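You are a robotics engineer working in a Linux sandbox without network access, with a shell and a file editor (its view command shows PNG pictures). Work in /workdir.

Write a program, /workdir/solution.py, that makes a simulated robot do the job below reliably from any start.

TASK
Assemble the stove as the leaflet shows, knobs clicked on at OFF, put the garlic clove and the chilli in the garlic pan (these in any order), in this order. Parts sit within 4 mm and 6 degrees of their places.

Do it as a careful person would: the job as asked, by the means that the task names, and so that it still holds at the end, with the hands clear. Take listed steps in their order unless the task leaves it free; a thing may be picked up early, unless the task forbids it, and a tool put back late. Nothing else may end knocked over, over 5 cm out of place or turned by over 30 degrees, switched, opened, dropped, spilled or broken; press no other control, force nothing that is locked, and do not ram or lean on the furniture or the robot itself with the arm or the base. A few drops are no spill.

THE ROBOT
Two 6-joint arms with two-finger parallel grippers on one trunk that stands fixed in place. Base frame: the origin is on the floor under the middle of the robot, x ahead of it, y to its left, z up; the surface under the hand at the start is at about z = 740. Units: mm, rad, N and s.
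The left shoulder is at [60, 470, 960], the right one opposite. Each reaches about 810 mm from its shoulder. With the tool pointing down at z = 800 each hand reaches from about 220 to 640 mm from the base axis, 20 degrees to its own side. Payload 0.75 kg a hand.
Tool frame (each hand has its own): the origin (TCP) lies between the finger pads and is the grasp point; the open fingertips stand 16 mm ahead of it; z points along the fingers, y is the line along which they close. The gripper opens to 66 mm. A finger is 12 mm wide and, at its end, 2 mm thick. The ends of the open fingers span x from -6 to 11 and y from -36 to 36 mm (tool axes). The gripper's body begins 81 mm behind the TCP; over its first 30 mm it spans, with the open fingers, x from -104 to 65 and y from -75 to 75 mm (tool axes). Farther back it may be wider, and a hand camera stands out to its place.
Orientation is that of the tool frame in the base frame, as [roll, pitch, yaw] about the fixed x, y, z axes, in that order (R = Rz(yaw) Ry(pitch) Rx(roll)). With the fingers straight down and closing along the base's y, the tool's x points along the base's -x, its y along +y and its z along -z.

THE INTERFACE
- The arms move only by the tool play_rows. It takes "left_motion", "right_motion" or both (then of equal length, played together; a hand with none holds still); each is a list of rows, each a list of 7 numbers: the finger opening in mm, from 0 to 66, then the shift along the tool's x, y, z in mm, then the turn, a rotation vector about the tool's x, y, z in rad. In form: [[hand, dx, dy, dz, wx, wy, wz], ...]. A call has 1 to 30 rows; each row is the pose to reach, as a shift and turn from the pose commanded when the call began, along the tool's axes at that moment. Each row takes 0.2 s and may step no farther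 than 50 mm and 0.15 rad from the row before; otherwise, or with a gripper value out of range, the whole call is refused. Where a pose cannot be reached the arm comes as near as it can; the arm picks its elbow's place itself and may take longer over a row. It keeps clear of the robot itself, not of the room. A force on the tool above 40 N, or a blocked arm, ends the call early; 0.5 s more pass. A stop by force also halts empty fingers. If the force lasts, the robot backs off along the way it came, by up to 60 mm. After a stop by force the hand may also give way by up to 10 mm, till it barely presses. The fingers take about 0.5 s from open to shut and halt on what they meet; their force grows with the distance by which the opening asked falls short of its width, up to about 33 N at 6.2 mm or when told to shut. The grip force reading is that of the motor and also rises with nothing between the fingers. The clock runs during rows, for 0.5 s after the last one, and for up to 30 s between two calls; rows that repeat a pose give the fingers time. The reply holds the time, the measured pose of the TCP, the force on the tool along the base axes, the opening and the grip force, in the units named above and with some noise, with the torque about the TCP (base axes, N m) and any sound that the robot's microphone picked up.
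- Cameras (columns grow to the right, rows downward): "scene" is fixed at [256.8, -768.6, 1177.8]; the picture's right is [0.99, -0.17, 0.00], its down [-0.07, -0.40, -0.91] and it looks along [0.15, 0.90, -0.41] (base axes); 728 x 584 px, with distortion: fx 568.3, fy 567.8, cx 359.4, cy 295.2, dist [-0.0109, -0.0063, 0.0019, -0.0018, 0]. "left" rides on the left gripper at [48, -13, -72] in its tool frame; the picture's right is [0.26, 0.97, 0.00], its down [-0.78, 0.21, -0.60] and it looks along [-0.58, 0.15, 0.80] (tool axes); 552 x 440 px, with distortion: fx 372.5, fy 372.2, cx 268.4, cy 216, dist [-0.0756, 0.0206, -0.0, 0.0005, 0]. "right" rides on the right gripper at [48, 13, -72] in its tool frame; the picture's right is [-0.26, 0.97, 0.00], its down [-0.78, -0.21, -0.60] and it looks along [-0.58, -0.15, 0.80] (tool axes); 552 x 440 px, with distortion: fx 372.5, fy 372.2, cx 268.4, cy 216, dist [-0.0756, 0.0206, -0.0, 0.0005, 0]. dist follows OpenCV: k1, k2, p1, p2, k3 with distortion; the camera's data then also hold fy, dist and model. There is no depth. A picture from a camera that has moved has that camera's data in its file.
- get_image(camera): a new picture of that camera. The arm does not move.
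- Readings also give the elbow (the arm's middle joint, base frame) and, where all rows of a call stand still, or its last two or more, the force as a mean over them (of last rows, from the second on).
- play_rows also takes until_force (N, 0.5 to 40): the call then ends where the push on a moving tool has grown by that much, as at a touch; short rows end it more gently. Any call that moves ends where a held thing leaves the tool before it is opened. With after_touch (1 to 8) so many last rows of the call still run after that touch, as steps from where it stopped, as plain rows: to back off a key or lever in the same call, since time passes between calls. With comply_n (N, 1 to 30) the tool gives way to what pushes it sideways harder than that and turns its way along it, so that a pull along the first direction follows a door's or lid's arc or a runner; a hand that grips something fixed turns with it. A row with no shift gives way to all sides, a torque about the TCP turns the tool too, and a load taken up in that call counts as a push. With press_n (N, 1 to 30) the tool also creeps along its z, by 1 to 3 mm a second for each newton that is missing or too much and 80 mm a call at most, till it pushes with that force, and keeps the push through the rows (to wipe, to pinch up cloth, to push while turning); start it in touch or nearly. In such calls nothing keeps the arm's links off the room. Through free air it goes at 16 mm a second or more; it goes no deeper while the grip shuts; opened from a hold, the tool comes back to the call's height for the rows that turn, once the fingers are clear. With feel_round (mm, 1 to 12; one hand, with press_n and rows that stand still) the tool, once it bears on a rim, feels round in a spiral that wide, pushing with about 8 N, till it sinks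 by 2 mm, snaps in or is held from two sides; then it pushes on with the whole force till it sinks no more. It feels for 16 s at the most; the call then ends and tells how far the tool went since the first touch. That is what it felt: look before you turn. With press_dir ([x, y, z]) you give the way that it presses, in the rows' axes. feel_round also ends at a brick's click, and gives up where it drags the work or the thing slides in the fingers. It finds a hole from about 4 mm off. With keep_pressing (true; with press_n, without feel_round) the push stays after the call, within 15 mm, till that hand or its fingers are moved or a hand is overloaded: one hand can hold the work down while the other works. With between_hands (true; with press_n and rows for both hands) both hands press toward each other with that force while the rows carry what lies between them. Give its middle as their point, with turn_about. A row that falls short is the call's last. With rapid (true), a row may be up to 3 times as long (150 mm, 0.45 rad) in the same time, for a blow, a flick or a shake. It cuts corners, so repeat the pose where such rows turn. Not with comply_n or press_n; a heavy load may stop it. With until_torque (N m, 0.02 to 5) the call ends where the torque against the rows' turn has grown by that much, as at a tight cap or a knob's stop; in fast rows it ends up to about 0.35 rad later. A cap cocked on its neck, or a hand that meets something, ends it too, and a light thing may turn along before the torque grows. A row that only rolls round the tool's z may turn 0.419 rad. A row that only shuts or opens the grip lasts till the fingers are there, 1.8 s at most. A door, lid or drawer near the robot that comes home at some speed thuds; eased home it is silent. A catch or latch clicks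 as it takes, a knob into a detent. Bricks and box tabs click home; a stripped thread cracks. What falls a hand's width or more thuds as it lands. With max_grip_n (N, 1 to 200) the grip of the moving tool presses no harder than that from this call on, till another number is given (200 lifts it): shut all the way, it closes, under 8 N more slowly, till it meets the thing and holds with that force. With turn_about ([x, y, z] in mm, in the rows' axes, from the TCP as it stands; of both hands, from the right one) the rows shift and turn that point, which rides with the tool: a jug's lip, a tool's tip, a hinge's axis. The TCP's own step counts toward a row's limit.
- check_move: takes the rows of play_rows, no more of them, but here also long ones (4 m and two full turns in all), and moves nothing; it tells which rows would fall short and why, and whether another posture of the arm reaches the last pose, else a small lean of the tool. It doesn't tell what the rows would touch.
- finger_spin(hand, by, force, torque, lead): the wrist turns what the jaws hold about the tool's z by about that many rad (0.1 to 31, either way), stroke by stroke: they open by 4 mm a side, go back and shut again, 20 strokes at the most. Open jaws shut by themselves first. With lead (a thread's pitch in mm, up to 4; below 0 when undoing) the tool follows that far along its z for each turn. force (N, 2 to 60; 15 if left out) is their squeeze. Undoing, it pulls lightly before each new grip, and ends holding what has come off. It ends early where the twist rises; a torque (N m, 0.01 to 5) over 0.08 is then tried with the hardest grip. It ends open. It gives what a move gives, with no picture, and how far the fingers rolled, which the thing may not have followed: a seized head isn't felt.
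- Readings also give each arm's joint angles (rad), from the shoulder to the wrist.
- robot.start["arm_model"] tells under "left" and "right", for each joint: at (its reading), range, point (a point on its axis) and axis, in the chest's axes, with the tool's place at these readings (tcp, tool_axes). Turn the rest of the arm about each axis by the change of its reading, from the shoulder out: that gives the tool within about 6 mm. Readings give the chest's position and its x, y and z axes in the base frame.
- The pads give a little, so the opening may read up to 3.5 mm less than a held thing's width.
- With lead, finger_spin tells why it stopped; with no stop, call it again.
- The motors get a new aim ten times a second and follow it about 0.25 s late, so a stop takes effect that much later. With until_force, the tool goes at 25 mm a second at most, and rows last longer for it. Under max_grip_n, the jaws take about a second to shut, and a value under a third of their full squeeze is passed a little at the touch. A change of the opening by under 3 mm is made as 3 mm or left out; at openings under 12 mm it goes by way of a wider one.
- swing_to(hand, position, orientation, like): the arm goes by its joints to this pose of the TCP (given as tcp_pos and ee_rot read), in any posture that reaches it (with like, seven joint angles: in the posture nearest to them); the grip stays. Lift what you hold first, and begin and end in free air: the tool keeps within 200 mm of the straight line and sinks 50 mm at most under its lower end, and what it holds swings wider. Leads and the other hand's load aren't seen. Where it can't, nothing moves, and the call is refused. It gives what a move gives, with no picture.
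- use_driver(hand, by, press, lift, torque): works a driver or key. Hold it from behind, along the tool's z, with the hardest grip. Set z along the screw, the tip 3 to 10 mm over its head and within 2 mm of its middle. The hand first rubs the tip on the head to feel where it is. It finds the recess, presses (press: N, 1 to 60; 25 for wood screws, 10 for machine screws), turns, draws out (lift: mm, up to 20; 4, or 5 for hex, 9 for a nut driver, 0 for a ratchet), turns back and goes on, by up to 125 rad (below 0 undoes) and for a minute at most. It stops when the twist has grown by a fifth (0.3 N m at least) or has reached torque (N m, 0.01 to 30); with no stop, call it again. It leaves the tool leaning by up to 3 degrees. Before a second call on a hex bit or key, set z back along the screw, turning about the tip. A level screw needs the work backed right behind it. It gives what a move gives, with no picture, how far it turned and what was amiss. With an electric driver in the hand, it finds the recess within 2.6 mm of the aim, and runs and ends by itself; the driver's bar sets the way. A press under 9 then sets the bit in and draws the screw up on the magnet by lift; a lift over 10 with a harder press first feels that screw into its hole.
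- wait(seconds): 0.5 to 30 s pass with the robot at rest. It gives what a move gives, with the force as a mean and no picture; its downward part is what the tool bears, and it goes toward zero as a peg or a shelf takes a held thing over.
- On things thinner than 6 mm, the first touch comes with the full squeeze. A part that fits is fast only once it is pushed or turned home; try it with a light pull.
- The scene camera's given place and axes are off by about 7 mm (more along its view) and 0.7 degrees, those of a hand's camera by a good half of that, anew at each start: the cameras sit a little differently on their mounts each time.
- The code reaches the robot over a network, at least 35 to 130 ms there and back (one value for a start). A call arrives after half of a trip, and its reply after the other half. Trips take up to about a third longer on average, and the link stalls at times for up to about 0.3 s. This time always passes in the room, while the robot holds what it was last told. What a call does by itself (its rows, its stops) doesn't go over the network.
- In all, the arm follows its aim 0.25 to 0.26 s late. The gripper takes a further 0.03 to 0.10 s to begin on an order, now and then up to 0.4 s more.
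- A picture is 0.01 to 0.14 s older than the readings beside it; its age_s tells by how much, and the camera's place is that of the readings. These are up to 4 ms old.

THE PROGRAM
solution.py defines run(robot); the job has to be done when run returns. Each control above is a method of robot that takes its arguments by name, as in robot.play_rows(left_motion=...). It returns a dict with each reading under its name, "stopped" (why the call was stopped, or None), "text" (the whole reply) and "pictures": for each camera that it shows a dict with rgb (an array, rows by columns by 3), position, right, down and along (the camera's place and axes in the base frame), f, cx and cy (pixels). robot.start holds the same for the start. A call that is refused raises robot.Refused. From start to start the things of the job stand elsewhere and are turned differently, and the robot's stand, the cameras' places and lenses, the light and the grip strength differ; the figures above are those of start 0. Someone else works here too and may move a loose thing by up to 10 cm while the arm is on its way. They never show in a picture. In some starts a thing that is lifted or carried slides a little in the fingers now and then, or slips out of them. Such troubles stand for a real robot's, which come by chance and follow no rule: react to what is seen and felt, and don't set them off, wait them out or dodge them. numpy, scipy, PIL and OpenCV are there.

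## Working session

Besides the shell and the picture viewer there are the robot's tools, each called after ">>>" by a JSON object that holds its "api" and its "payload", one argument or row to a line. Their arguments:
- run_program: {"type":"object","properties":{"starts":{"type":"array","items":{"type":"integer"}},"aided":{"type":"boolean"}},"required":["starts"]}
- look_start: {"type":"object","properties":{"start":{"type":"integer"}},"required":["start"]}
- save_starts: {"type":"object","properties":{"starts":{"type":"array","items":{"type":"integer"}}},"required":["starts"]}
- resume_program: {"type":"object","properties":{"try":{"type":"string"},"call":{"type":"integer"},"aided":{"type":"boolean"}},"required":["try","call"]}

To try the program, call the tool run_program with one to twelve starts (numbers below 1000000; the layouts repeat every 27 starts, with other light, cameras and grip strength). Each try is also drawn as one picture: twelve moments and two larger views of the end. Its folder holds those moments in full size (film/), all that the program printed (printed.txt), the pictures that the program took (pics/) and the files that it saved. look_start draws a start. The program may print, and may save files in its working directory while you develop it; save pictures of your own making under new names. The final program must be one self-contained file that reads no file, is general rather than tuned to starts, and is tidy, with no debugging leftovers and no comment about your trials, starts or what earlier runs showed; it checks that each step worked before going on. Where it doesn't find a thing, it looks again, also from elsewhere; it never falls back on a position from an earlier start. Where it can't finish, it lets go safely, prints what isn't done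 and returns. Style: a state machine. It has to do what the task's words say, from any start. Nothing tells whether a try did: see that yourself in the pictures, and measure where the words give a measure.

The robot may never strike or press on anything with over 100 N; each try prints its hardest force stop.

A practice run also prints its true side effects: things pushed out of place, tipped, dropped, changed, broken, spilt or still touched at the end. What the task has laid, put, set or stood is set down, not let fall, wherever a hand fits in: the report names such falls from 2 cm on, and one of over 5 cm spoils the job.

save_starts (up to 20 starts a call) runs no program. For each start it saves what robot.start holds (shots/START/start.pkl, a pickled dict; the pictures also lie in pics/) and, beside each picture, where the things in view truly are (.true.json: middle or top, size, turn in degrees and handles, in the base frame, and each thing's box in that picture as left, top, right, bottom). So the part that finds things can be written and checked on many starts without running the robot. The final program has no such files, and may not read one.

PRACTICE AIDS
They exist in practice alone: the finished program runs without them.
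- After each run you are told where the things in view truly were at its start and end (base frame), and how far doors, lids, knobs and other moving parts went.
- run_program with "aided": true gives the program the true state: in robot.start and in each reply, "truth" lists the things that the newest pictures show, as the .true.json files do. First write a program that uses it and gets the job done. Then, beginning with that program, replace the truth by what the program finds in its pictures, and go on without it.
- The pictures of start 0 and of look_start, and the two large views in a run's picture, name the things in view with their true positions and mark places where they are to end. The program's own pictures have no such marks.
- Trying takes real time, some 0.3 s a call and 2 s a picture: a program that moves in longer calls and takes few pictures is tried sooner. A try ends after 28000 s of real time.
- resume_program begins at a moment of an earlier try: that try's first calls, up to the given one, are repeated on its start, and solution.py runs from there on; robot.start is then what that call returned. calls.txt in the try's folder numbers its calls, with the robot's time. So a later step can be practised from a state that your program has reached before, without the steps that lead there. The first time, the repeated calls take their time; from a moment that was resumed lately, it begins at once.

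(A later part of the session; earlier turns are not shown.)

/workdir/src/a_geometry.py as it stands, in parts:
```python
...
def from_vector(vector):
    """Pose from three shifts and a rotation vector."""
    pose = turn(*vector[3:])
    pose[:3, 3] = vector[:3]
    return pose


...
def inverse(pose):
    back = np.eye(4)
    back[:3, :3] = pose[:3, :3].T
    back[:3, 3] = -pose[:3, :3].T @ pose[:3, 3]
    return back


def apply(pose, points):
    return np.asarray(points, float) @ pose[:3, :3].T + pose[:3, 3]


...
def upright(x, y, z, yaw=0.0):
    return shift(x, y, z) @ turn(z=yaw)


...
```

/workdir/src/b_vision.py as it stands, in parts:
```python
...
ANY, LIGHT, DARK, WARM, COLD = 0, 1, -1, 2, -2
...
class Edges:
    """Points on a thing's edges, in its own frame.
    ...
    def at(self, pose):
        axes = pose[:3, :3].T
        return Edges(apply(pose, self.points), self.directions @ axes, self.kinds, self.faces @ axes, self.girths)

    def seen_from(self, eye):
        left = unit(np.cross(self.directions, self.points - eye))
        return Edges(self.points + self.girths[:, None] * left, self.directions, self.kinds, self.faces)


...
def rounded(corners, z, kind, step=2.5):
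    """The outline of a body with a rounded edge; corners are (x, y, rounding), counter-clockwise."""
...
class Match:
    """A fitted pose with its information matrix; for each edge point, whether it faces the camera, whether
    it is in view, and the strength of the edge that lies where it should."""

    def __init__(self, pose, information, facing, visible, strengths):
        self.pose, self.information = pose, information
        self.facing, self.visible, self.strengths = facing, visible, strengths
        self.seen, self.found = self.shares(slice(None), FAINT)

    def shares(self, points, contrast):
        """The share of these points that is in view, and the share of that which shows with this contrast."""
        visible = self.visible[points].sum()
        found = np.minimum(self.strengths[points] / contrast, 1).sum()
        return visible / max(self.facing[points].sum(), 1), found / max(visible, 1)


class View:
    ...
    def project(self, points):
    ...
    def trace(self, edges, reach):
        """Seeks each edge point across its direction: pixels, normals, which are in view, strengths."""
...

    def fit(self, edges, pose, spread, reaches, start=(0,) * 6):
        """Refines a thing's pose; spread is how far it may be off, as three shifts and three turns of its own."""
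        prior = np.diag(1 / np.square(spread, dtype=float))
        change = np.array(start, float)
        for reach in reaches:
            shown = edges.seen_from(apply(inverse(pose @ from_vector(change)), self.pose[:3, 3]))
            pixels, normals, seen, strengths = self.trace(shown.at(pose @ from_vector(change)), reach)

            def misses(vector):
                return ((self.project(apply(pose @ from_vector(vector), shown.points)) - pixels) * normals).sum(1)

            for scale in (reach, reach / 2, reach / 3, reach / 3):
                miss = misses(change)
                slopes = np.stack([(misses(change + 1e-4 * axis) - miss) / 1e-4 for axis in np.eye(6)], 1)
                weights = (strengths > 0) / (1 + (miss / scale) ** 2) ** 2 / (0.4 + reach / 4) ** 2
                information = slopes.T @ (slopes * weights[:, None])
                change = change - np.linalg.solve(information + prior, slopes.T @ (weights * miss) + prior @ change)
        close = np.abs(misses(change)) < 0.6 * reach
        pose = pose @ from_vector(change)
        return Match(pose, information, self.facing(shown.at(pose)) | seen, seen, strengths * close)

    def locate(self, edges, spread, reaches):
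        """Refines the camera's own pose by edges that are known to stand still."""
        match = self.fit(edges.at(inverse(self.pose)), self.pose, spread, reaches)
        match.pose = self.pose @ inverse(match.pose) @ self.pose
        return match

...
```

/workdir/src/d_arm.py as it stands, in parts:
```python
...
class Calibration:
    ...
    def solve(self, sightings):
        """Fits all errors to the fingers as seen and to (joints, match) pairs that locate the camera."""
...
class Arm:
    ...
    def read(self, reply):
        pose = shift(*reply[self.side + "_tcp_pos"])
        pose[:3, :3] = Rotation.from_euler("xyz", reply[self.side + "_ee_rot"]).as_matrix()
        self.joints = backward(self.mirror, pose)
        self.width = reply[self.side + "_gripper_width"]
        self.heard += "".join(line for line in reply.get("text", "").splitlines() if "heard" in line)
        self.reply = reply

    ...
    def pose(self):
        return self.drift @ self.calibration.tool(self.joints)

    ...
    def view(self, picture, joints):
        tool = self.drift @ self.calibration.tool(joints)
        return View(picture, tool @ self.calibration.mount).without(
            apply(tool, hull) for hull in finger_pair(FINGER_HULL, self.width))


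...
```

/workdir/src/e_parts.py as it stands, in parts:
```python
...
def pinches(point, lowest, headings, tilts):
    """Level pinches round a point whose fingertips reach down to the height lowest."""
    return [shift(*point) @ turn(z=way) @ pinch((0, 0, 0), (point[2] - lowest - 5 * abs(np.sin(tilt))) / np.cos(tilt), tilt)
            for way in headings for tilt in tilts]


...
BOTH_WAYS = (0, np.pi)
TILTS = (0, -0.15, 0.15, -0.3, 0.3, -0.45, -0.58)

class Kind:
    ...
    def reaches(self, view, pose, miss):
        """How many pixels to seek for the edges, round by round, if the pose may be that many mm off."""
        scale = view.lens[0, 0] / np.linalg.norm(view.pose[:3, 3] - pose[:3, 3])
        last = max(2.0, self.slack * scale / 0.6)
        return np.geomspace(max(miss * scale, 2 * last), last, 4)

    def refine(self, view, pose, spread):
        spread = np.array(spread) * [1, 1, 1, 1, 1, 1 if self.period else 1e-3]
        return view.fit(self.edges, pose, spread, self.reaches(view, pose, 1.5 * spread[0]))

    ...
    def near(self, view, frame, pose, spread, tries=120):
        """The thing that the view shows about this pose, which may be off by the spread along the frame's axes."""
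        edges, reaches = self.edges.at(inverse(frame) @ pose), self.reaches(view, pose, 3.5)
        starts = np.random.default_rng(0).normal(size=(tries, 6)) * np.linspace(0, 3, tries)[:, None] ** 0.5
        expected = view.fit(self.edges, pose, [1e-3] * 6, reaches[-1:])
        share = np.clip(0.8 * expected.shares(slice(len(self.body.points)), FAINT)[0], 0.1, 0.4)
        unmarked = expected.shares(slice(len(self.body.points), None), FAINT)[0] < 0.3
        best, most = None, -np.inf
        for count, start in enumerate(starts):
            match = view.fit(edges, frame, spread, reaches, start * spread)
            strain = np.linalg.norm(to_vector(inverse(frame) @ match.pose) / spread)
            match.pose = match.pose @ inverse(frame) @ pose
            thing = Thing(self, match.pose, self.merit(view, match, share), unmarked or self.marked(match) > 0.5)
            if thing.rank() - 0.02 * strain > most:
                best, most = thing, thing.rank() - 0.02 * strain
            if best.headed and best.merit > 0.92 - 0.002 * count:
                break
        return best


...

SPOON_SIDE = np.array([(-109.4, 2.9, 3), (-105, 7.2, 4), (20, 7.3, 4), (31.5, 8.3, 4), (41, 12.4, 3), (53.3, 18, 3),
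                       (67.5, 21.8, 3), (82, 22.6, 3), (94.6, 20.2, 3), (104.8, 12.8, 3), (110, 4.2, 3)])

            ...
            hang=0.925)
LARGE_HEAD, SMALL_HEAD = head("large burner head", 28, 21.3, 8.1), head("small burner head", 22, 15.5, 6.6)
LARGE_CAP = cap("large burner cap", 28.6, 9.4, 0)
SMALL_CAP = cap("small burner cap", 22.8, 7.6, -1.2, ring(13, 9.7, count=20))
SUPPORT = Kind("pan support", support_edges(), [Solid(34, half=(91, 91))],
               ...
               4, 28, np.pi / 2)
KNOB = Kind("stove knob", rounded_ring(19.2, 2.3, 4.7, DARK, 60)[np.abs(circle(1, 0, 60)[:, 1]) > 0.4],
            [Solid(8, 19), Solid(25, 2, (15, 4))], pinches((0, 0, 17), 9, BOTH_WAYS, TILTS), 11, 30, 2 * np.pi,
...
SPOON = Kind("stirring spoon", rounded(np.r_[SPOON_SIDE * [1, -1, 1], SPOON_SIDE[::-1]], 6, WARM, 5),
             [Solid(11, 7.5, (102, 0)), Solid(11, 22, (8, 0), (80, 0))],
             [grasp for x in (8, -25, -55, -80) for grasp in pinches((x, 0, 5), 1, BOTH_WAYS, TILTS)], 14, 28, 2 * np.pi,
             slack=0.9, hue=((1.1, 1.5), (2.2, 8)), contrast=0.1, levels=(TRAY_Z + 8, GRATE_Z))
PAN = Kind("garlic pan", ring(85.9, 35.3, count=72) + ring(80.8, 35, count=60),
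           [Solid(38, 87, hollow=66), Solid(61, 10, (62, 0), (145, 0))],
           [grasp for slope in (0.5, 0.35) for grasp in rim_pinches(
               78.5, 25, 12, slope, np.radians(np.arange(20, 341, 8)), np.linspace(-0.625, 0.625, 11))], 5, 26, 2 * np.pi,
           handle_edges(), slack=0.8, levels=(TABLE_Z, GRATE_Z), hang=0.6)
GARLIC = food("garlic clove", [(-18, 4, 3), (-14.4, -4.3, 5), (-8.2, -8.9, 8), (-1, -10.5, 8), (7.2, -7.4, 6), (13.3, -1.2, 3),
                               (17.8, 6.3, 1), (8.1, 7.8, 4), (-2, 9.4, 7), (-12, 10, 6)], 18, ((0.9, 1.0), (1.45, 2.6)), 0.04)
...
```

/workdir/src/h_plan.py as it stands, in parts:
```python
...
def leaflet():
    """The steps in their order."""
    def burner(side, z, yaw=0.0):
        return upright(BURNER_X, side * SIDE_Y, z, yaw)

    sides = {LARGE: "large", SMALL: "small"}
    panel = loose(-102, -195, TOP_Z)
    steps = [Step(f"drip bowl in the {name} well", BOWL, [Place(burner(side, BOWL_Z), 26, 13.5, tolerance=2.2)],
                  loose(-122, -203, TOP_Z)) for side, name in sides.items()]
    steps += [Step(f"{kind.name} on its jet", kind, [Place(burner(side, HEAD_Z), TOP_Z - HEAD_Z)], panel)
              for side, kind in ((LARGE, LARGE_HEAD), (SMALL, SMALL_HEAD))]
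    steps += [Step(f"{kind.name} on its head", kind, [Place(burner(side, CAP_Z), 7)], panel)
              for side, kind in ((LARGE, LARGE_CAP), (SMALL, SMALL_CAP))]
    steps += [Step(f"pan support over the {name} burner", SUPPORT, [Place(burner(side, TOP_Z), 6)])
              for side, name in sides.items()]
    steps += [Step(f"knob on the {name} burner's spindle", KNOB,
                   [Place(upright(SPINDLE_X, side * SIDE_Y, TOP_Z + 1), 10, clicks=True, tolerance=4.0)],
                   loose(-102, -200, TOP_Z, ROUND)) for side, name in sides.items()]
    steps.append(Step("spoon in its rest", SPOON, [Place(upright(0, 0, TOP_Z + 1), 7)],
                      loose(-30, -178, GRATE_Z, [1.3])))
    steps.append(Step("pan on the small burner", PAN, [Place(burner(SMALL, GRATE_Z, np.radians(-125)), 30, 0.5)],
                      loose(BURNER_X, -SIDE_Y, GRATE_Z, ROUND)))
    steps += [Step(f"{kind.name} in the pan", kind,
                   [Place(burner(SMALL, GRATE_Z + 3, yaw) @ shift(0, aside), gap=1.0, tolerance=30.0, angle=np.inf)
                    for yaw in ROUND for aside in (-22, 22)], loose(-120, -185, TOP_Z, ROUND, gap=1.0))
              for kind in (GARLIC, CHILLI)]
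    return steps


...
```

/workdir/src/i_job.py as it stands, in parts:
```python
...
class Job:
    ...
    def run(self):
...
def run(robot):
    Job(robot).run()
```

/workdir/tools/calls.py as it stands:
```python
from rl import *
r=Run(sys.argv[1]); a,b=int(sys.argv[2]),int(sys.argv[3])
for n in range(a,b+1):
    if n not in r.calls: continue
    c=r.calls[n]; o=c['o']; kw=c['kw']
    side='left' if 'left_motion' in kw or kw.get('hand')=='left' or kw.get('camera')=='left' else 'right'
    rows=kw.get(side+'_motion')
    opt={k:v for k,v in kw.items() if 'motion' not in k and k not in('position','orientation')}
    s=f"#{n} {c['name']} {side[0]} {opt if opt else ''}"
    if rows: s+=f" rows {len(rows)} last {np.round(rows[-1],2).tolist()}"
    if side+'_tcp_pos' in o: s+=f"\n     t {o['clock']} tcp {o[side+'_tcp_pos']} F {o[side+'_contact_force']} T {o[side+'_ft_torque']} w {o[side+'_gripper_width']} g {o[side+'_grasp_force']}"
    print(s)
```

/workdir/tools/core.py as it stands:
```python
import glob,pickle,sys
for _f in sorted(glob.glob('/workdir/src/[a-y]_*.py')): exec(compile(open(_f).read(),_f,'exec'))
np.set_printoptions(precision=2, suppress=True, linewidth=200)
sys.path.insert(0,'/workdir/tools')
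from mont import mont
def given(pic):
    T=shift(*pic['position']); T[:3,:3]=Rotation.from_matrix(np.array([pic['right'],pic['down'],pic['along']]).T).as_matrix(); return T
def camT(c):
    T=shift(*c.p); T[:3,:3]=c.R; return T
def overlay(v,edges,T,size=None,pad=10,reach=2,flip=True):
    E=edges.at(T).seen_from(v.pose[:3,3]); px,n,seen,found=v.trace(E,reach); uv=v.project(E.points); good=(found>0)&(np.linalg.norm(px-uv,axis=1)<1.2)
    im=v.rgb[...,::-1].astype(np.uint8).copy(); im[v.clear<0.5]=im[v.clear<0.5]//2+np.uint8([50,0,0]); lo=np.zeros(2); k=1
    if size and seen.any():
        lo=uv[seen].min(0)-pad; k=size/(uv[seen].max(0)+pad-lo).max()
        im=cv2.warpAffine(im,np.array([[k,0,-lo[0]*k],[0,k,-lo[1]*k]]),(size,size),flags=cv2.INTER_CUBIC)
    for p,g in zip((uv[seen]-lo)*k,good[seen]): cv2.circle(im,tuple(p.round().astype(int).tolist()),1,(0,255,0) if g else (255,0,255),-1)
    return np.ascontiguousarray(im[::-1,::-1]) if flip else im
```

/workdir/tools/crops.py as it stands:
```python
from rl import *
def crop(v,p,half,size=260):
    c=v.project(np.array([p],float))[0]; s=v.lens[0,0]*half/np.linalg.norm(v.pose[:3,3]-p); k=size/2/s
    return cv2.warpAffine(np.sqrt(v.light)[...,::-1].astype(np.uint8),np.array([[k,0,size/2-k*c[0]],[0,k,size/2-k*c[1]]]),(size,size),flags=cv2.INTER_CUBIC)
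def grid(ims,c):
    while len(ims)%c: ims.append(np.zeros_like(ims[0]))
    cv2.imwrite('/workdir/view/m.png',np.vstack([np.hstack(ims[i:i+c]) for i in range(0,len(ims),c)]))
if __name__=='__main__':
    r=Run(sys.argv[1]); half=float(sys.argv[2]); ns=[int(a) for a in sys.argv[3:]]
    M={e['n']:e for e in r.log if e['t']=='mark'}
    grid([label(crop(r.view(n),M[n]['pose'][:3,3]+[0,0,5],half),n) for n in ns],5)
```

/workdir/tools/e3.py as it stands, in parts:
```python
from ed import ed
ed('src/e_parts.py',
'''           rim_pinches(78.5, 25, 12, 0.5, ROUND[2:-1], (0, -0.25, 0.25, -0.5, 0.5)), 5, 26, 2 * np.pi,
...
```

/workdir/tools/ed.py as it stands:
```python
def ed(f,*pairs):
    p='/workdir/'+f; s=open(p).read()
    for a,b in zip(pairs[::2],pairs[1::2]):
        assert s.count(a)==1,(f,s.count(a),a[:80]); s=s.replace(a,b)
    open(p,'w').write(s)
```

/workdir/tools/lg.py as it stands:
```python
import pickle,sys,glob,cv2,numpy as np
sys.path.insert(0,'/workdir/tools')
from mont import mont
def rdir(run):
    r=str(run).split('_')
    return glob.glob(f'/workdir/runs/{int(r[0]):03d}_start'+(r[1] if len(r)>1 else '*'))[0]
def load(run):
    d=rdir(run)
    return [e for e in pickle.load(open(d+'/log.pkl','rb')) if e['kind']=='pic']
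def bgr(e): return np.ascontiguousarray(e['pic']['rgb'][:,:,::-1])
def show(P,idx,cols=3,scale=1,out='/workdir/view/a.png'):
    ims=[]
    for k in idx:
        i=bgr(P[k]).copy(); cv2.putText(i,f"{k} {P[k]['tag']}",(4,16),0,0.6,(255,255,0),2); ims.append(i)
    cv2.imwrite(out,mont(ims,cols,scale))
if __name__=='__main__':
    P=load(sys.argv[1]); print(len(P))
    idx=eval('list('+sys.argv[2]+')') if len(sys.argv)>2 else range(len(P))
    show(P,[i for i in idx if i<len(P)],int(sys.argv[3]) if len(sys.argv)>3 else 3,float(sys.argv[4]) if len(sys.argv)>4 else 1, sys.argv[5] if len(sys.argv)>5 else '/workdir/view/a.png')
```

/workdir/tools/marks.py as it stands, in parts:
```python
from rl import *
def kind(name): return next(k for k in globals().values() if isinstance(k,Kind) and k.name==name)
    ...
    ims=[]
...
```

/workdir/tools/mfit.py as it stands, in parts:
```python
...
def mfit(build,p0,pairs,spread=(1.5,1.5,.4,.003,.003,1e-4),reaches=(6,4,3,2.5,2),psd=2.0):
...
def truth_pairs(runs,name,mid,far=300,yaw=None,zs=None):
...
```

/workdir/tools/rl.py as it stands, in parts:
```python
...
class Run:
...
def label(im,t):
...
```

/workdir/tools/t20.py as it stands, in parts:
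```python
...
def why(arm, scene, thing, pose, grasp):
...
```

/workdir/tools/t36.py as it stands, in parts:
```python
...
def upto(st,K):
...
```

```bash
cd /workdir/tools; python calls.py 17_18 316 324 | cut -c1-220; python calls.py 17_18 155 158 | cut -c1-220;  python calls.py 17_0 97 101 | cut -c1-220; cat > t43.py <<'E'
from rl import *
r=Run(sys.argv[1]); name=sys.argv[2]; last=None
for n in sorted(r.calls):
    if n<int(sys.argv[3]) or n>int(sys.argv[4]): continue
    ts=[t for t in r.calls[n]['o'].get('truth',[]) or [] if t['name']==name]
    s=['%s y%s t%s %s'%(apply(inverse(r.S),t.get('centre',t.get('top'))).round(0),t['yaw'],t.get('tilt'),t.get('foot_top_z')) for t in ts]
    if s and s!=last: print(n,s); last=s
E
python t43.py 17_18 "large burner cap" 300 520; python t43.py 17_0 "drip bowl" 96 130 | head; python t43.py 17_18 "drip bowl" 150 165; python - <<'E'
from rl import *
r=Run('17_18'); print(r.calls[320]['o']['text']); print(r.calls[320]['o']['left_ee_rot'])
E
```

```text
#316 play_rows l  rows 6 last [66.0, 7.63, -0.94, 45.9, 0.0, 0.03, -0.0]
     t 652.0 tcp [288.4, -72.3, 823.2] F [2.6, -5.0, 8.5] T [0.05, 0.24, -0.08] w 66.0 g 0.1
#317 play_rows l  rows 2 last [66.0, -1.15, 0.46, -1.99, -0.0, -0.0, -0.0]
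     t 653.0 tcp [288.4, -72.2, 823.2] F [-3.2, 6.2, 2.6] T [-0.01, -0.05, 0.05] w 66.0 g 0.0
#318 play_rows l {'max_grip_n': 200.0} rows 4 last [0.0, -1.0, -0.7, -6.69, 0.0, -0.02, -0.0]
     t 654.4 tcp [288.1, -71.8, 823.4] F [-1.0, -0.9, 0.1] T [-0.04, -0.1, 0.0] w 57.1 g 32.7
#319 play_rows l  rows 5 last [0.0, -3.24, 0.39, -30.47, 0.0, -0.02, 0.0]
     t 656.0 tcp [287.0, -69.8, 836.6] F [-1.0, -0.9, -3.4] T [-0.04, -0.01, -0.01] w 57.1 g 33.2
#320 play_rows l  rows 25 last [0.0, 288.37, 215.8, -36.68, -0.05, 0.0, -0.79]
     t 658.9 tcp [371.2, 23.5, 869.7] F [-1.3, 1.1, -0.8] T [-0.05, -0.02, 0.03] w 0.0 g 22.8
#321 play_rows l {'max_grip_n': 200.0} rows 4 last [66.0, 1.27, -0.03, 2.57, 0.0, 0.0, 0.0]
     t 660.3 tcp [371.1, 23.5, 868.0] F [2.8, -3.1, 0.9] T [0.04, 0.06, 0.02] w 66.0 g 0.1
#322 play_rows l  rows 6 last [66.0, -4.16, 0.46, -53.72, -0.0, -0.02, -0.0]
     t 662.1 tcp [369.9, 24.4, 908.3] F [0.1, -0.6, -2.3] T [-0.06, -0.04, 0.0] w 66.0 g 0.0
#323 swing_to l {'hand': 'left'}
     t 662.9 tcp [371.3, 24.1, 908.7] F [-3.5, 5.0, -0.4] T [-0.03, -0.03, -0.04] w 66.0 g 0.1
#324 play_rows l  rows 12 last [66.0, 17.56, -8.73, -67.13, -0.1, 0.29, 0.73]
     t 665.9 tcp [357.3, 36.2, 973.7] F [2.4, -3.0, 1.2] T [0.03, 0.02, 0.03] w 66.0 g 0.1
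#155 play_rows r {'max_grip_n': 200.0} rows 4 last [0.0, -5.54, 0.71, -3.3, -0.0, -0.01, 0.01]
     t 353.4 tcp [516.4, -229.0, 778.8] F [1.9, 1.6, 0.6] T [-0.04, -0.36, 0.04] w 10.1 g 32.7
#156 play_rows r  rows 6 last [0.0, -1.28, 16.95, -17.26, -0.0, -0.0, -0.0]
     t 355.2 tcp [513.3, -231.8, 795.8] F [3.2, 2.1, -3.3] T [-0.01, -0.09, -0.02] w 8.4 g 32.9
#157 play_rows r  rows 30 last [0.0, 23.55, 131.56, -141.78, 0.27, -0.23, 2.09]
     t 358.2 tcp [510.8, -236.6, 888.0] F [0.0, 0.0, -3.2] T [-0.03, 0.0, 0.08] w 0.0 g 24.3
#158 play_rows r {'max_grip_n': 200.0} rows 4 last [18.0, -1.21, -1.19, 0.21, 0.0, -0.0, 0.0]
     t 359.6 tcp [511.0, -237.0, 888.5] F [1.6, 1.7, 0.7] T [-0.04, 0.02, -0.03] w 18.0 g 0.0
#97 play_rows r {'max_grip_n': 200.0} rows 4 last [0.0, -3.96, 3.86, -1.15, -0.01, -0.0, 0.0]
     t 261.2 tcp [435.4, -142.3, 772.4] F [-1.1, -1.3, 0.4] T [0.32, -0.21, 0.03] w 9.9 g 33.2
#98 play_rows r  rows 5 last [0.0, 2.63, 16.78, -16.76, 0.0, 0.0, -0.0]
     t 262.8 tcp [434.4, -140.2, 795.0] F [3.3, 2.8, -3.6] T [0.14, -0.12, -0.05] w 7.7 g 33.3
#99 play_rows r  rows 23 last [0.0, 136.75, 126.66, 54.01, 0.05, 0.38, -0.36]
     t 266.0 tcp [430.2, -131.5, 901.1] F [-0.5, 0.0, 1.0] T [0.01, 0.01, -0.01] w 0.0 g 22.7
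#100 play_rows r {'max_grip_n': 200.0} rows 4 last [18.0, 0.22, 1.03, -0.7, -0.0, 0.0, 0.0]
     t 267.4 tcp [430.2, -131.5, 901.1] F [-0.2, 0.0, -0.6] T [0.04, 0.0, 0.02] w 18.0 g 0.0
#101 play_rows r  rows 7 last [18.0, 2.25, -1.67, -48.3, 0.0, -0.0, 0.0]
     t 269.5 tcp [422.6, -162.7, 932.1] F [4.2, 3.1, -2.0] T [0.04, -0.06, -0.05] w 18.0 g 0.1
300 ['[-102. -196.  835.] y-75.0 t0 [829.0, 841.0]']
302 ['[-101. -195.  822.] y-75.0 t1 [816.0, 828.0]']
303 ['[-101. -195.  819.] y-75.0 t1 [814.0, 825.0]']
304 ['[-102. -196.  816.] y-75.0 t0 [810.0, 821.0]']
305 ['[-101. -195.  816.] y-75.0 t0 [810.0, 821.0]']
306 ['[-101. -195.  815.] y-75.0 t0 [810.0, 821.0]']
318 ['[-102. -194.  816.] y-75.0 t0 [810.0, 821.0]']
319 ['[-103. -192.  829.] y-75.0 t0 [823.0, 835.0]']
320 ['[106. 515. 755.] y-114.0 t161 [738.0, 772.0]']
321 ['[106. 515. 755.] y-114.0 t161 [737.0, 772.0]']
96 ['[ 192. -370.  757.] y-91.0 t0 [744.0, 771.0]', '[  20. -365.  757.] y-91.0 t0 [744.0, 771.0]']
97 ['[ 192. -370.  757.] y-91.0 t0 [744.0, 771.0]', '[  19. -364.  758.] y-91.0 t0 [744.0, 772.0]']
98 ['[ 192. -370.  757.] y-91.0 t0 [744.0, 771.0]', '[  18. -365.  768.] y-91.0 t12 [736.0, 800.0]']
99 ['[ 192. -370.  757.] y-91.0 t0 [744.0, 771.0]', '[   9. -414.  764.] y-89.0 t7 [739.0, 788.0]']
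116 ['[ 192. -370.  758.] y-91.0 t0 [744.0, 771.0]', '[   9. -414.  764.] y-89.0 t7 [739.0, 788.0]']
117 ['[ 190. -371.  767.] y-89.0 t11 [733.0, 801.0]', '[   9. -414.  764.] y-89.0 t7 [739.0, 788.0]']
118 ['[-116. -209.  837.] y-51.0 t15 [799.0, 874.0]', '[   9. -414.  764.] y-89.0 t7 [739.0, 788.0]']
120 ['[-117. -206.  830.] y-47.0 t8 [803.0, 857.0]', '[   9. -414.  764.] y-89.0 t7 [739.0, 788.0]']
121 ['[-121. -205.  829.] y-46.0 t9 [801.0, 858.0]', '[   9. -414.  764.] y-89.0 t7 [739.0, 788.0]']
122 ['[-122. -205.  829.] y-47.0 t9 [799.0, 859.0]', '[   9. -414.  764.] y-89.0 t7 [739.0, 788.0]']
150 ['[ 168. -385.  757.] y-90.0 t0 [744.0, 771.0]', '[ 33. 131. 805.] y7.0 t0 [792.0, 819.0]']
155 ['[ 169. -386.  758.] y-92.0 t1 [743.0, 774.0]', '[ 33. 131. 805.] y7.0 t0 [792.0, 819.0]']
156 ['[ 164. -388.  766.] y-93.0 t9 [739.0, 792.0]', '[ 33. 131. 805.] y7.0 t0 [792.0, 819.0]']
157 ['[ 126. -385.  757.] y-99.0 t0 [744.0, 771.0]', '[ 33. 131. 805.] y7.0 t0 [792.0, 819.0]']
clock: 658.9
left_tcp_pos: [371.2, 23.5, 869.7]
left_ee_rot: [3.136, 0.035, 2.168]
left_contact_force: [-1.3, 1.1, -0.8]
left_ft_torque: [-0.05, -0.02, 0.03]
left_gripper_width: 0.0
left_grasp_force: 22.8
left_joint angles: [0.963, 0.74, 0.0, 1.075, -0.005, 1.293, -0.01]
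left_elbow: [199.9, 268.0, 1142.0]
right_tcp_pos: [320.7, -442.5, 947.8]
right_ee_rot: [-3.095, -0.032, -3.131]
right_contact_force: [2.1, 0.3, -0.3]
right_ft_torque: [-0.01, 0.02, 0.0]
right_gripper_width: 66.0
right_grasp_force: 0.0
right_joint angles: [0.138, -0.216, 0.0, 2.194, -0.045, 1.203, 0.143]
right_elbow: [54.2, -471.0, 1265.9]
left joints allow a turn about the tool's z of: [2.967, -2.967]
chest position: [0.0, -0.1, 960.0]
chest axes: [[1.0, 0.0, 0.0], [0.0, 1.0, 0.0], [0.0, 0.0, 1.0]]
heard: thud
stopped in row 9 (left hand): the held thing left the tool; the commanded pose is now the measured one
[3.136, 0.035, 2.168]
```

View /workdir/runs/017_start18/film.png

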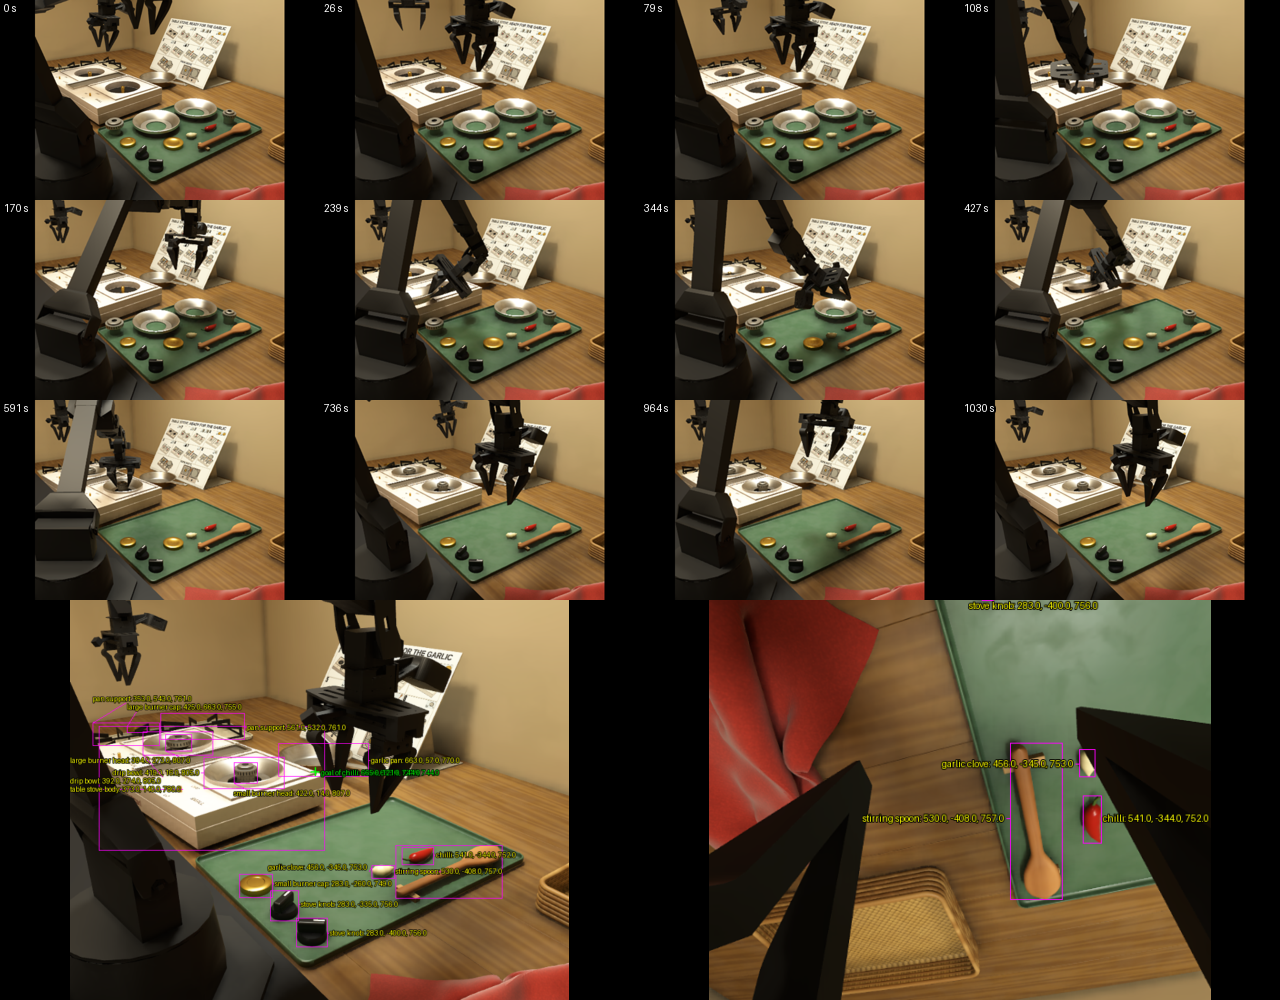

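```bash
cd /workdir/tools; cat > t44.py <<'E'
from t36 import *
arms,scene,step,t=upto(4,SMALL_HEAD); t.pose=upright(224.5,-395,744)
b=np.arctan2(*(t.pose[:3,3]-arms[1].shoulder)[1::-1]); print(np.degrees(b), np.linalg.norm((t.pose[:3,3]-arms[1].shoulder)[:2]))
tl=np.arange(-1.5,1.51,0.15)
print('    ',' '.join('%4.1f'%x for x in tl))
for way in (b,b+np.pi):
  for p in (t.pose,step.depots[0].pose,step.places[0].pose):
    bb=np.arctan2(*(p[:3,3]-arms[1].shoulder)[1::-1])
    print('%4.0f'%np.degrees(way),' '.join('%4s'%why(arms[1],scene,t,p,g) for g in pinches((0,0,31),23,[way-b+bb],tl)))
E
python t44.py; cat mfit.py | head -50
```

```text
30.432763632880146 712.5371757457799
     -1.5 -1.4 -1.2 -1.1 -0.9 -0.8 -0.6 -0.5 -0.3 -0.2 -0.0  0.1  0.3  0.4  0.6  0.7  0.9  1.0  1.2  1.3  1.5
  30   J4   J4   J4   J4   J5  1.6   J2   J2   J3   J3   J3   J3   J2   J2   J2   J5   J5   J5   J5   J5   J5
  30   J4   J4   J4   J4   J4  1.8  0.9  0.8  0.7   J3   J3   J3   J3   J3   J5   J5   J5   J5   J5   J5   J5
  30   J4   J4   J4   J5   J2   J2   J3   J3   J3   J3   J3   J3   J3   J3   J3   J5   J5   J5   J5   J5   J5
 210   J5   J5   J5   J5   J5   J5   J2   J2   J2   J3   J3   J3   J3   J2   J6   J6   J5   J4   J4   J4   J4
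 210   J5   J5   J5   J5   J5   J5   J5   J3   J3   J3   J3   J3   J6   J6   J6   J6   J4   J4   J4   J4   J4
 210   J5   J5   J5   J5   J5   J5   J3   J3   J3   J3   J3   J3   J3   J3   J3   J2   J6   J4   J4   J4   J4
from rl import *
from crops import crop,grid
def mfit(build,p0,pairs,spread=(1.5,1.5,.4,.003,.003,1e-4),reaches=(6,4,3,2.5,2),psd=2.0):
    p=np.array(p0,float); Ts=[T for v,T in pairs]; d=np.zeros((len(pairs),6)); sp=np.array(spread)
    for reach in reaches:
        H=np.eye(len(p))/psd**2; g=(p-np.array(p0))/psd**2; keep=[]; rms=[]
        E=build(p); Es=[build(p+1e-2*e) for e in np.eye(len(p))]
        for i,(v,_) in enumerate(pairs):
            T=Ts[i]@from_vector(d[i]); eye=v.pose[:3,3]
            px,n,seen,st=v.trace(E.at(T).seen_from(eye),reach)
            f=lambda E,T:((v.project(E.at(T).seen_from(eye).points)-px)*n).sum(1)
            m=f(E,T); w=(st>0)/(1+(m/(reach/2))**2)**2
            A=np.stack([(f(e,T)-m)/1e-2 for e in Es],1); B=np.stack([(f(E,Ts[i]@from_vector(d[i]+1e-4*a))-m)/1e-4 for a in np.eye(6)],1)
            w=w/4; C=np.linalg.inv(B.T@(B*w[:,None])+np.diag(1/sp**2)); AB=A.T@(B*w[:,None]); gb=B.T@(w*m)+d[i]/sp**2
            H+=A.T@(A*w[:,None])-AB@C@AB.T; g+=A.T@(w*m)-AB@C@gb; keep.append((C,AB,gb)); rms.append(np.sqrt((w*m*m).sum()/max(w.sum(),1e-6)))
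        dp=-np.linalg.solve(H,g); p+=dp
        for i,(C,AB,gb) in enumerate(keep): d[i]-=C@(gb+AB.T@dp)
    print('p',p,'sd',np.sqrt(np.diag(np.linalg.inv(H))),'rms',np.round(np.mean(rms),2),'n',len(pairs),'dz',d[:,2].mean().round(2),'dxy',np.abs(d[:,:2]).mean().round(2))
    return p,[T@from_vector(x) for T,x in zip(Ts,d)]
def truth_pairs(runs,name,mid,far=300,yaw=None,zs=None):
    out=[]
    for rn in runs:
        r=Run(rn)
        for (n,side),e in sorted(r.views.items()):
            if n==0: continue
            for nm,p,yw,t in r.truth(n):
                if nm==name and np.linalg.norm(p-e['pose'][:3,3])<far and (zs is None or zs(p[2])):
                    v=r.view(n,side); T=upright(p[0],p[1],p[2]-mid,0 if yaw is None else yw+yaw)
                    if v.shows(T[None,:3,3])[0]: v.run=rn; out.append((v,T))
    return out
if __name__=='__main__':
    ims=[]
    for K,p0 in ((LARGE_CAP,(29.3,7.5,27,.5)),(SMALL_CAP,(23.6,6,21,.5))):
        P=truth_pairs(['10_0','10_18'],K.name,5)
        b=lambda p:ring(p[0],p[1],WARM,-1,.36,60)+ring(p[2],p[3],WARM,1,-.36,60)
        p,Ts=mfit(b,p0,P,reaches=(10,6,4,3,2.5,2))
        ims+=[label(overlay(v,b(p),T,200,flip=False),v.n) for (v,_),T in list(zip(P,Ts))[::max(1,len(P)//12)][:12]]
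    grid(ims,8)
```

```bash
cd /workdir/tools; cat > t45.py <<'E'
from mfit import *
P=truth_pairs(['17_23'],'stirring spoon',5,300,np.pi/2,lambda z:z>800)
print([(v.n,T[:3,3].round(0).tolist()) for v,T in P])
def b(p):
    s=SPOON_SIDE.copy(); s[:2,0]+=p[0]; s[4:,0]+=p[1]+p[2]*(s[4:,0]-75)/35; s[:4,1]+=p[3]; s[4:,1]*=1+p[4]/22
    c=np.r_[s*[1,-1,1],s[::-1]]; E=rounded(c,6,WARM,5); E0=rounded(np.r_[SPOON_SIDE*[1,-1,1],SPOON_SIDE[::-1]],6,WARM,5)
    return E,s
def b2(p):
    E=SPOON.edges; q=E.points.copy(); x=q[:,0].copy(); bowl=np.clip((x-25)/20,0,1)
    q[:,0]+=np.where(x<-90,p[0],0)+bowl*(p[1]+p[2]*(x-75)/35); q[:,1]+=np.sign(q[:,1])*(1-bowl)*p[3]+bowl*q[:,1]*p[4]/22; q[:,2]+=bowl*p[5]+(1-bowl)*p[6]
    return Edges(q,E.directions,E.kinds,E.faces,E.girths)
p,Ts=mfit(b2,[0]*7,P,spread=(.7,.7,.5,.005,.005,.005),reaches=(10,6,4,3,2.5,2),psd=4)
ims=[label(overlay(v,b2(p),T,360,flip=False),v.n) for (v,_),T in list(zip(P,Ts))][-6:]
grid(ims,3)
E
python t45.py; cat crops.py | head -12
```

```text
[(483, [-31.0, -176.0, 867.0]), (497, [-26.0, -177.0, 844.0]), (504, [-2.0, 2.0, 844.0]), (507, [-2.0, 0.0, 827.0]), (520, [1.0, -1.0, 811.0]), (522, [1.0, -1.0, 811.0])]
p [-0.32  0.39 -0.13 -0.67 -1.05  0.24  1.72] sd [1.4  0.72 0.47 0.1  0.26 0.67 1.03] rms 0.48 n 6 dz 0.01 dxy 0.34
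from rl import *
def crop(v,p,half,size=260):
    c=v.project(np.array([p],float))[0]; s=v.lens[0,0]*half/np.linalg.norm(v.pose[:3,3]-p); k=size/2/s
    return cv2.warpAffine(np.sqrt(v.light)[...,::-1].astype(np.uint8),np.array([[k,0,size/2-k*c[0]],[0,k,size/2-k*c[1]]]),(size,size),flags=cv2.INTER_CUBIC)
def grid(ims,c):
    while len(ims)%c: ims.append(np.zeros_like(ims[0]))
    cv2.imwrite('/workdir/view/m.png',np.vstack([np.hstack(ims[i:i+c]) for i in range(0,len(ims),c)]))
if __name__=='__main__':
    r=Run(sys.argv[1]); half=float(sys.argv[2]); ns=[int(a) for a in sys.argv[3:]]
    M={e['n']:e for e in r.log if e['t']=='mark'}
    grid([label(crop(r.view(n),M[n]['pose'][:3,3]+[0,0,5],half),n) for n in ns],5)
```

View /workdir/view/m.png

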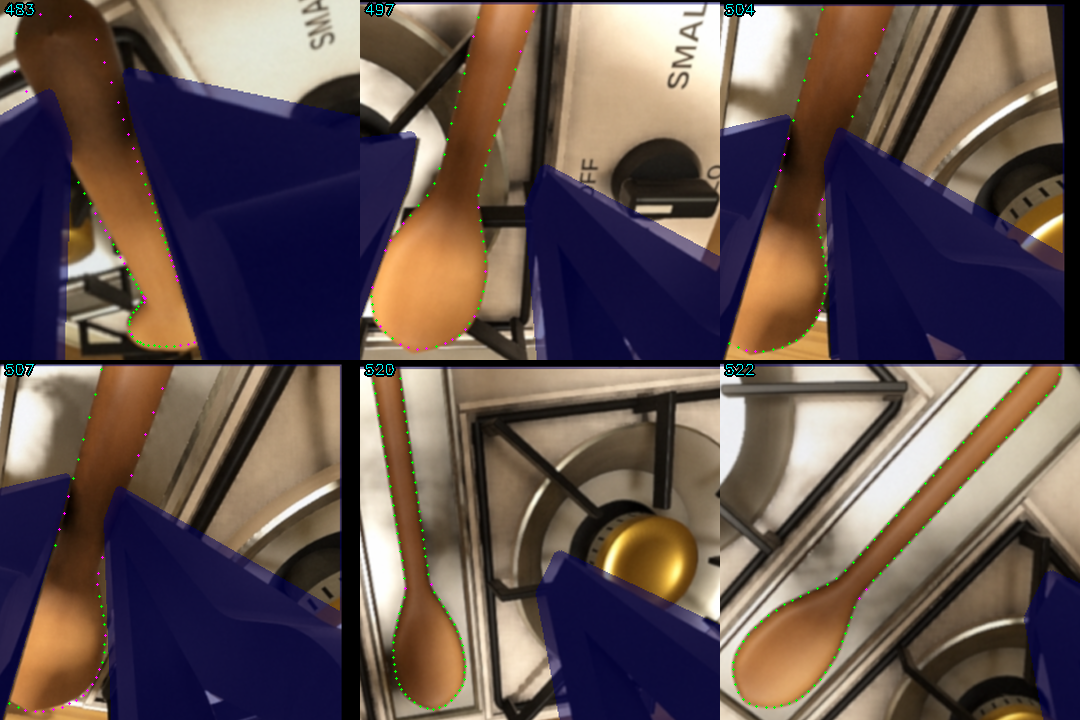

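```bash
cd /workdir/tools; cp -r ../src /tmp/src_v17; python t34.py 2>&1 | tail -12; cat t34.py | head -40
```

```text
from rl import *
import os
def data(rn,side):
    f=f'/workdir/view/sight_{rn}_{side}.pkl'
    r=Run(rn); a=Arm(Fake(r.start),side); ks=[k for k,s in sorted(r.views) if s==side]
    c=a.calibration; c.origin=r.views[(ks[-1],side)]['foot']; c.adopt(c.errors)
    if not os.path.exists(f):
        shots=[(r.pic(k,side),r.views[(k,side)]['joints']) for k in ks]
        calibrate(a,shots)
        S=[(k,j,sight_stove(a.view(p,j),True)) for k,(p,j) in zip(ks,shots)]
        pickle.dump((c.finger_match.__dict__,[(k,j,m.__dict__) for k,j,m in S if m]),open(f,'wb'))
    fm,S=pickle.load(open(f,'rb'))
    def M(d): m=Match.__new__(Match); m.__dict__=d; return m
    c.finger_match=M(fm); c.adopt(np.zeros(24))
    return a,[(k,j,M(m)) for k,j,m in S]
def res(c,j,m):
    p=m.pose[:3,3]+m.pose[:3,2]*(810-m.pose[2,3])/m.pose[2,2]; q=apply(inverse(m.pose),p); T=c.tool(j)@c.mount
    tip=apply(inverse(c.mount),[3,0,14])
    return apply(T,q)-p, apply(T,tip)-apply(m.pose,tip)
if __name__=='__main__':
  for rn in sys.argv[1:]:
    for side in ('right','left'):
        a,S=data(rn,side); c=a.calibration
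        c.solve([(j,m) for k,j,m in S if k<40]); e1=c.errors.copy(); R1=[res(c,j,m)[0] for k,j,m in S]
        c.solve([(j,m) for k,j,m in S]); R2=[res(c,j,m)[0] for k,j,m in S]
        print(rn,side,'fing',to_vector(inverse(MOUNTS[side])@c.finger_match.pose)[:3],'\n   ',e1[:12]*1e3,e1[18:21],'\n   ',c.errors[:12]*1e3,c.errors[18:21])
        print('    few:',' '.join('%.1f:%.1f'%(j[5],np.linalg.norm(x[:2])) for (k,j,m),x in zip(S,R1)))
        print('    all:',' '.join('%.1f:%.1f'%(j[5],np.linalg.norm(x[:2])) for (k,j,m),x in zip(S,R2)))
```

```bash
cd /workdir/tools; cat > reg.py <<'E'
"""Replays logged near() calls against truth: reg.py run..."""
from marks import *
import collections
MID={'drip bowl':13,'large burner head':22,'small burner head':22,'large burner cap':5.3,'small burner cap':5,'pan support':17,'stove knob':12,'stirring spoon':5,'garlic pan':4,'garlic clove':9,'chilli':8}
def true_at(r,n,K,pose):
    p=apply(pose,(0,0,MID[K.name])); c=[apply(inverse(r.S),t.get('centre',t.get('top'))) for t in r.calls[n]['o'].get('truth',[]) if t['name']==('pan' if K is PAN else K.name)]
    return min(c,key=lambda x:np.linalg.norm(x-p)) if c else None
def job(rn):
    r=Run(rn); out=[]
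    for e in r.log:
        if e['t']=='near':
            K=kind(e['kind']); T=true_at(r,e['n'],K,e['pose'])
            if T is None or np.linalg.norm(T-apply(e['pose'],(0,0,MID[K.name])))>20: continue
            v=r.view(e['n']); hand=not np.allclose(e['frame'],e['pose']); t=K.near(v,e['frame'],e['pose'],e['spread'],120 if hand else 40)
            out.append((K.name,'hand' if hand else 'track',rn,e['n'],apply(t.pose,(0,0,MID[K.name]))-T,t.merit,t.headed,T[2]))
    return out
if __name__=='__main__':
    from multiprocessing import Pool
    R=sum(Pool(2).map(job,sys.argv[1:]),[]); G=collections.defaultdict(list); pickle.dump(R,open('/tmp/reg.pkl','wb'))
    for x in R:
        if x[7]>790: G[x[0].replace('large ','').replace('small ',''),x[1]].append(x)
    for k,l in sorted(G.items()):
        d=np.array([x[4] for x in l]); h=np.linalg.norm(d[:,:2],axis=1); m=np.array([x[5] for x in l])
        print('%-15s %-5s n%3d xy med %.1f max %.1f  z mean %.1f sd %.1f  merit med %.2f min %.2f'%(*k,len(l),np.median(h),h.max(),d[:,2].mean(),d[:,2].std(),np.median(m),m.min()))
E
export OMP_NUM_THREADS=1; time python reg.py 17_0 17_4 17_18 17_23 16_4 16_18
```

```text
burner cap      hand  n  6 xy med 1.6 max 2.3  z mean 0.8 sd 0.8  merit med 0.98 min 0.88
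burner cap      track n  4 xy med 0.9 max 2.1  z mean 0.7 sd 0.5  merit med 0.92 min 0.73
burner head     hand  n 12 xy med 0.8 max 1.8  z mean 0.9 sd 0.5  merit med 0.78 min 0.69
burner head     track n  8 xy med 1.3 max 2.4  z mean 0.3 sd 0.2  merit med 0.89 min 0.80
chilli          hand  n  3 xy med 1.8 max 3.1  z mean -0.5 sd 0.4  merit med 0.47 min 0.41
chilli          track n  5 xy med 1.5 max 2.3  z mean -1.4 sd 0.7  merit med 0.96 min 0.74
drip bowl       hand  n 22 xy med 1.2 max 6.8  z mean 0.4 sd 0.7  merit med 0.84 min 0.48
drip bowl       track n 24 xy med 0.8 max 1.8  z mean 0.9 sd 0.2  merit med 0.93 min 0.89
garlic clove    hand  n  3 xy med 1.5 max 2.3  z mean -0.7 sd 0.1  merit med 0.78 min 0.74
garlic clove    track n  5 xy med 0.8 max 1.8  z mean -1.0 sd 0.7  merit med 1.00 min 0.62
garlic pan      hand  n  6 xy med 8.5 max 10.5  z mean 8.0 sd 2.7  merit med 0.83 min 0.70
garlic pan      track n  9 xy med 1.6 max 1.9  z mean -0.1 sd 0.2  merit med 0.95 min 0.89
pan support     hand  n  8 xy med 1.4 max 3.4  z mean 0.5 sd 1.2  merit med 0.73 min 0.68
pan support     track n  5 xy med 0.6 max 1.6  z mean -0.8 sd 0.4  merit med 0.81 min 0.68
stirring spoon  hand  n  3 xy med 2.3 max 2.4  z mean -1.3 sd 2.4  merit med 0.83 min 0.80
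stirring spoon  track n  3 xy med 3.2 max 3.4  z mean -2.6 sd 2.1  merit med 0.89 min 0.81
stove knob      hand  n  6 xy med 1.8 max 2.2  z mean 0.1 sd 0.4  merit med 0.96 min 0.86
stove knob      track n  4 xy med 1.5 max 2.1  z mean -0.0 sd 0.4  merit med 0.98 min 0.96
real	0m49.576s
user	1m30.587s
sys	0m0.335s
```

```bash
cd /workdir/tools; python - <<'E'
from ed import ed
s=open('/workdir/src/b_vision.py').read()
a=s.index('    def fit(self, edges, pose'); b=s.index('    def locate(')
s=s[:a]+s[b:]
s=s.replace("match = self.fit(edges.at(inverse(self.pose))","match = fit([self], edges.at(inverse(self.pose))")
s=s.rstrip('\n')+'''


def fit(views, edges, pose, spread, reaches, start=(0,) * 6):
    """Refines a thing's pose; spread is how far it may be off, as three shifts and three turns of its own.

    A seventh unknown is by how many pixels light and warm patches look wider than they are.
    """
    prior = np.diag(1 / np.square(np.r_[spread, reaches[-1] / 2]))
    change, sides = np.r_[start, 0.0], np.sign(edges.kinds)
    for reach in reaches:
        now = pose @ from_vector(change[:6])
        shown = [edges.seen_from(apply(inverse(now), view.pose[:3, 3])) for view in views]
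        traces = [view.trace(each.at(now), reach) for view, each in zip(views, shown)]
        pixels, normals, seen, strengths = map(np.array, zip(*traces))

        def misses(vector):
            there = pose @ from_vector(vector[:6])
            places = np.array([view.project(apply(there, each.points)) for view, each in zip(views, shown)])
            return (((places - pixels) * normals).sum(2) + vector[6] * sides).ravel()

        miss = misses(change)
        slopes = np.stack([(misses(change + 1e-4 * axis) - miss) / 1e-4 for axis in np.eye(7)], 1)
        for scale in (reach, reach / 2, reach / 3, reach / 3):
            weights = (strengths.ravel() > 0) / (1 + (miss / scale) ** 2) ** 2 / (0.4 + reach / 4) ** 2
            information = slopes.T @ (slopes * weights[:, None])
            change = change - np.linalg.solve(information + prior, slopes.T @ (weights * miss) + prior @ change)
            miss = misses(change)
    pose = pose @ from_vector(change[:6])
    facing = np.array([view.facing(each.at(pose)) for view, each in zip(views, shown)])
    information = information[:6, :6] - np.outer(information[6, :6], information[6, :6]) / (information + prior)[6, 6]
    return Match(pose, information, facing | seen, seen, strengths * (np.abs(miss) < 0.6 * reach).reshape(seen.shape))
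'''
open('/workdir/src/b_vision.py','w').write(s)
ed('src/b_vision.py','''    """A fitted pose with its information matrix; for each edge point, whether it faces the camera, whether
    it is in view, and the strength of the edge that lies where it should."""''','''    """A fitted pose with its information matrix; for each view and edge point, whether the point faces the
    camera, whether it is in view, and the strength of the edge that lies where it should."""''',
"visible = self.visible[points].sum()","visible = self.visible[:, points].sum()","self.strengths[points]","self.strengths[:, points]","self.facing[points]","self.facing[:, points]")
ed('src/e_parts.py',"return view.fit(self.edges, pose, spread,","return fit([view], self.edges, pose, spread,","expected = view.fit(self.edges","expected = fit([view], self.edges","match = view.fit(edges, frame","match = fit([view], edges, frame",
"TILTS = (0, -0.15, 0.15, -0.3, 0.3, -0.45, -0.58)","TILTS = (0, -0.15, 0.15, -0.3, 0.3, -0.45, -0.58, -0.7, -0.82)",
"""SPOON_SIDE = np.array([(-109.4, 2.9, 3), (-105, 7.2, 4), (20, 7.3, 4), (31.5, 8.3, 4), (41, 12.4, 3), (53.3, 18, 3),
                       (67.5, 21.8, 3), (82, 22.6, 3), (94.6, 20.2, 3), (104.8, 12.8, 3), (110, 4.2, 3)])""",
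"""SPOON_SIDE = np.array([(-109.6, 2.5, 3), (-105.2, 6.6, 4), (20, 6.7, 4), (31.5, 7.7, 4), (41.3, 11.9, 3),
                       (53.7, 17.2, 3), (68, 20.9, 3), (82.4, 21.7, 3), (95, 19.4, 3), (105.1, 12.3, 3),
                       (110.3, 4, 3)])""")
E
export OMP_NUM_THREADS=1; time python reg.py 17_0 17_4 17_18 17_23 16_4 16_18
```

```text
burner cap      hand  n  6 xy med 1.6 max 2.1  z mean 0.8 sd 0.7  merit med 0.97 min 0.88
burner cap      track n  4 xy med 1.2 max 2.1  z mean 0.1 sd 0.3  merit med 0.87 min 0.78
burner head     hand  n 12 xy med 0.9 max 1.7  z mean 0.7 sd 0.4  merit med 0.88 min 0.71
burner head     track n  8 xy med 1.3 max 2.4  z mean 0.2 sd 0.2  merit med 0.90 min 0.82
chilli          hand  n  3 xy med 2.4 max 3.0  z mean -0.3 sd 0.0  merit med 0.48 min 0.41
chilli          track n  5 xy med 1.4 max 2.4  z mean -1.0 sd 0.6  merit med 0.96 min 0.74
drip bowl       hand  n 22 xy med 1.2 max 5.7  z mean 0.4 sd 0.7  merit med 0.84 min 0.45
drip bowl       track n 24 xy med 0.8 max 1.8  z mean 0.9 sd 0.1  merit med 0.92 min 0.88
garlic clove    hand  n  3 xy med 2.0 max 2.7  z mean 0.1 sd 0.3  merit med 0.78 min 0.74
garlic clove    track n  5 xy med 0.8 max 1.9  z mean -0.7 sd 0.4  merit med 1.00 min 0.62
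garlic pan      hand  n  6 xy med 8.0 max 12.4  z mean 7.1 sd 2.8  merit med 0.85 min 0.70
garlic pan      track n  9 xy med 1.6 max 1.9  z mean -0.1 sd 0.3  merit med 0.96 min 0.89
pan support     hand  n  8 xy med 0.6 max 1.4  z mean -0.1 sd 0.7  merit med 0.84 min 0.78
pan support     track n  5 xy med 0.8 max 1.5  z mean -0.8 sd 0.2  merit med 0.85 min 0.75
stirring spoon  hand  n  3 xy med 1.8 max 2.1  z mean -0.3 sd 1.7  merit med 0.75 min 0.74
stirring spoon  track n  3 xy med 1.5 max 1.6  z mean -0.5 sd 1.4  merit med 0.98 min 0.92
stove knob      hand  n  6 xy med 1.8 max 2.2  z mean 0.1 sd 0.4  merit med 0.96 min 0.86
stove knob      track n  4 xy med 1.5 max 2.1  z mean -0.3 sd 0.4  merit med 0.98 min 0.96
real	0m27.272s
user	0m49.485s
sys	0m0.275s
```

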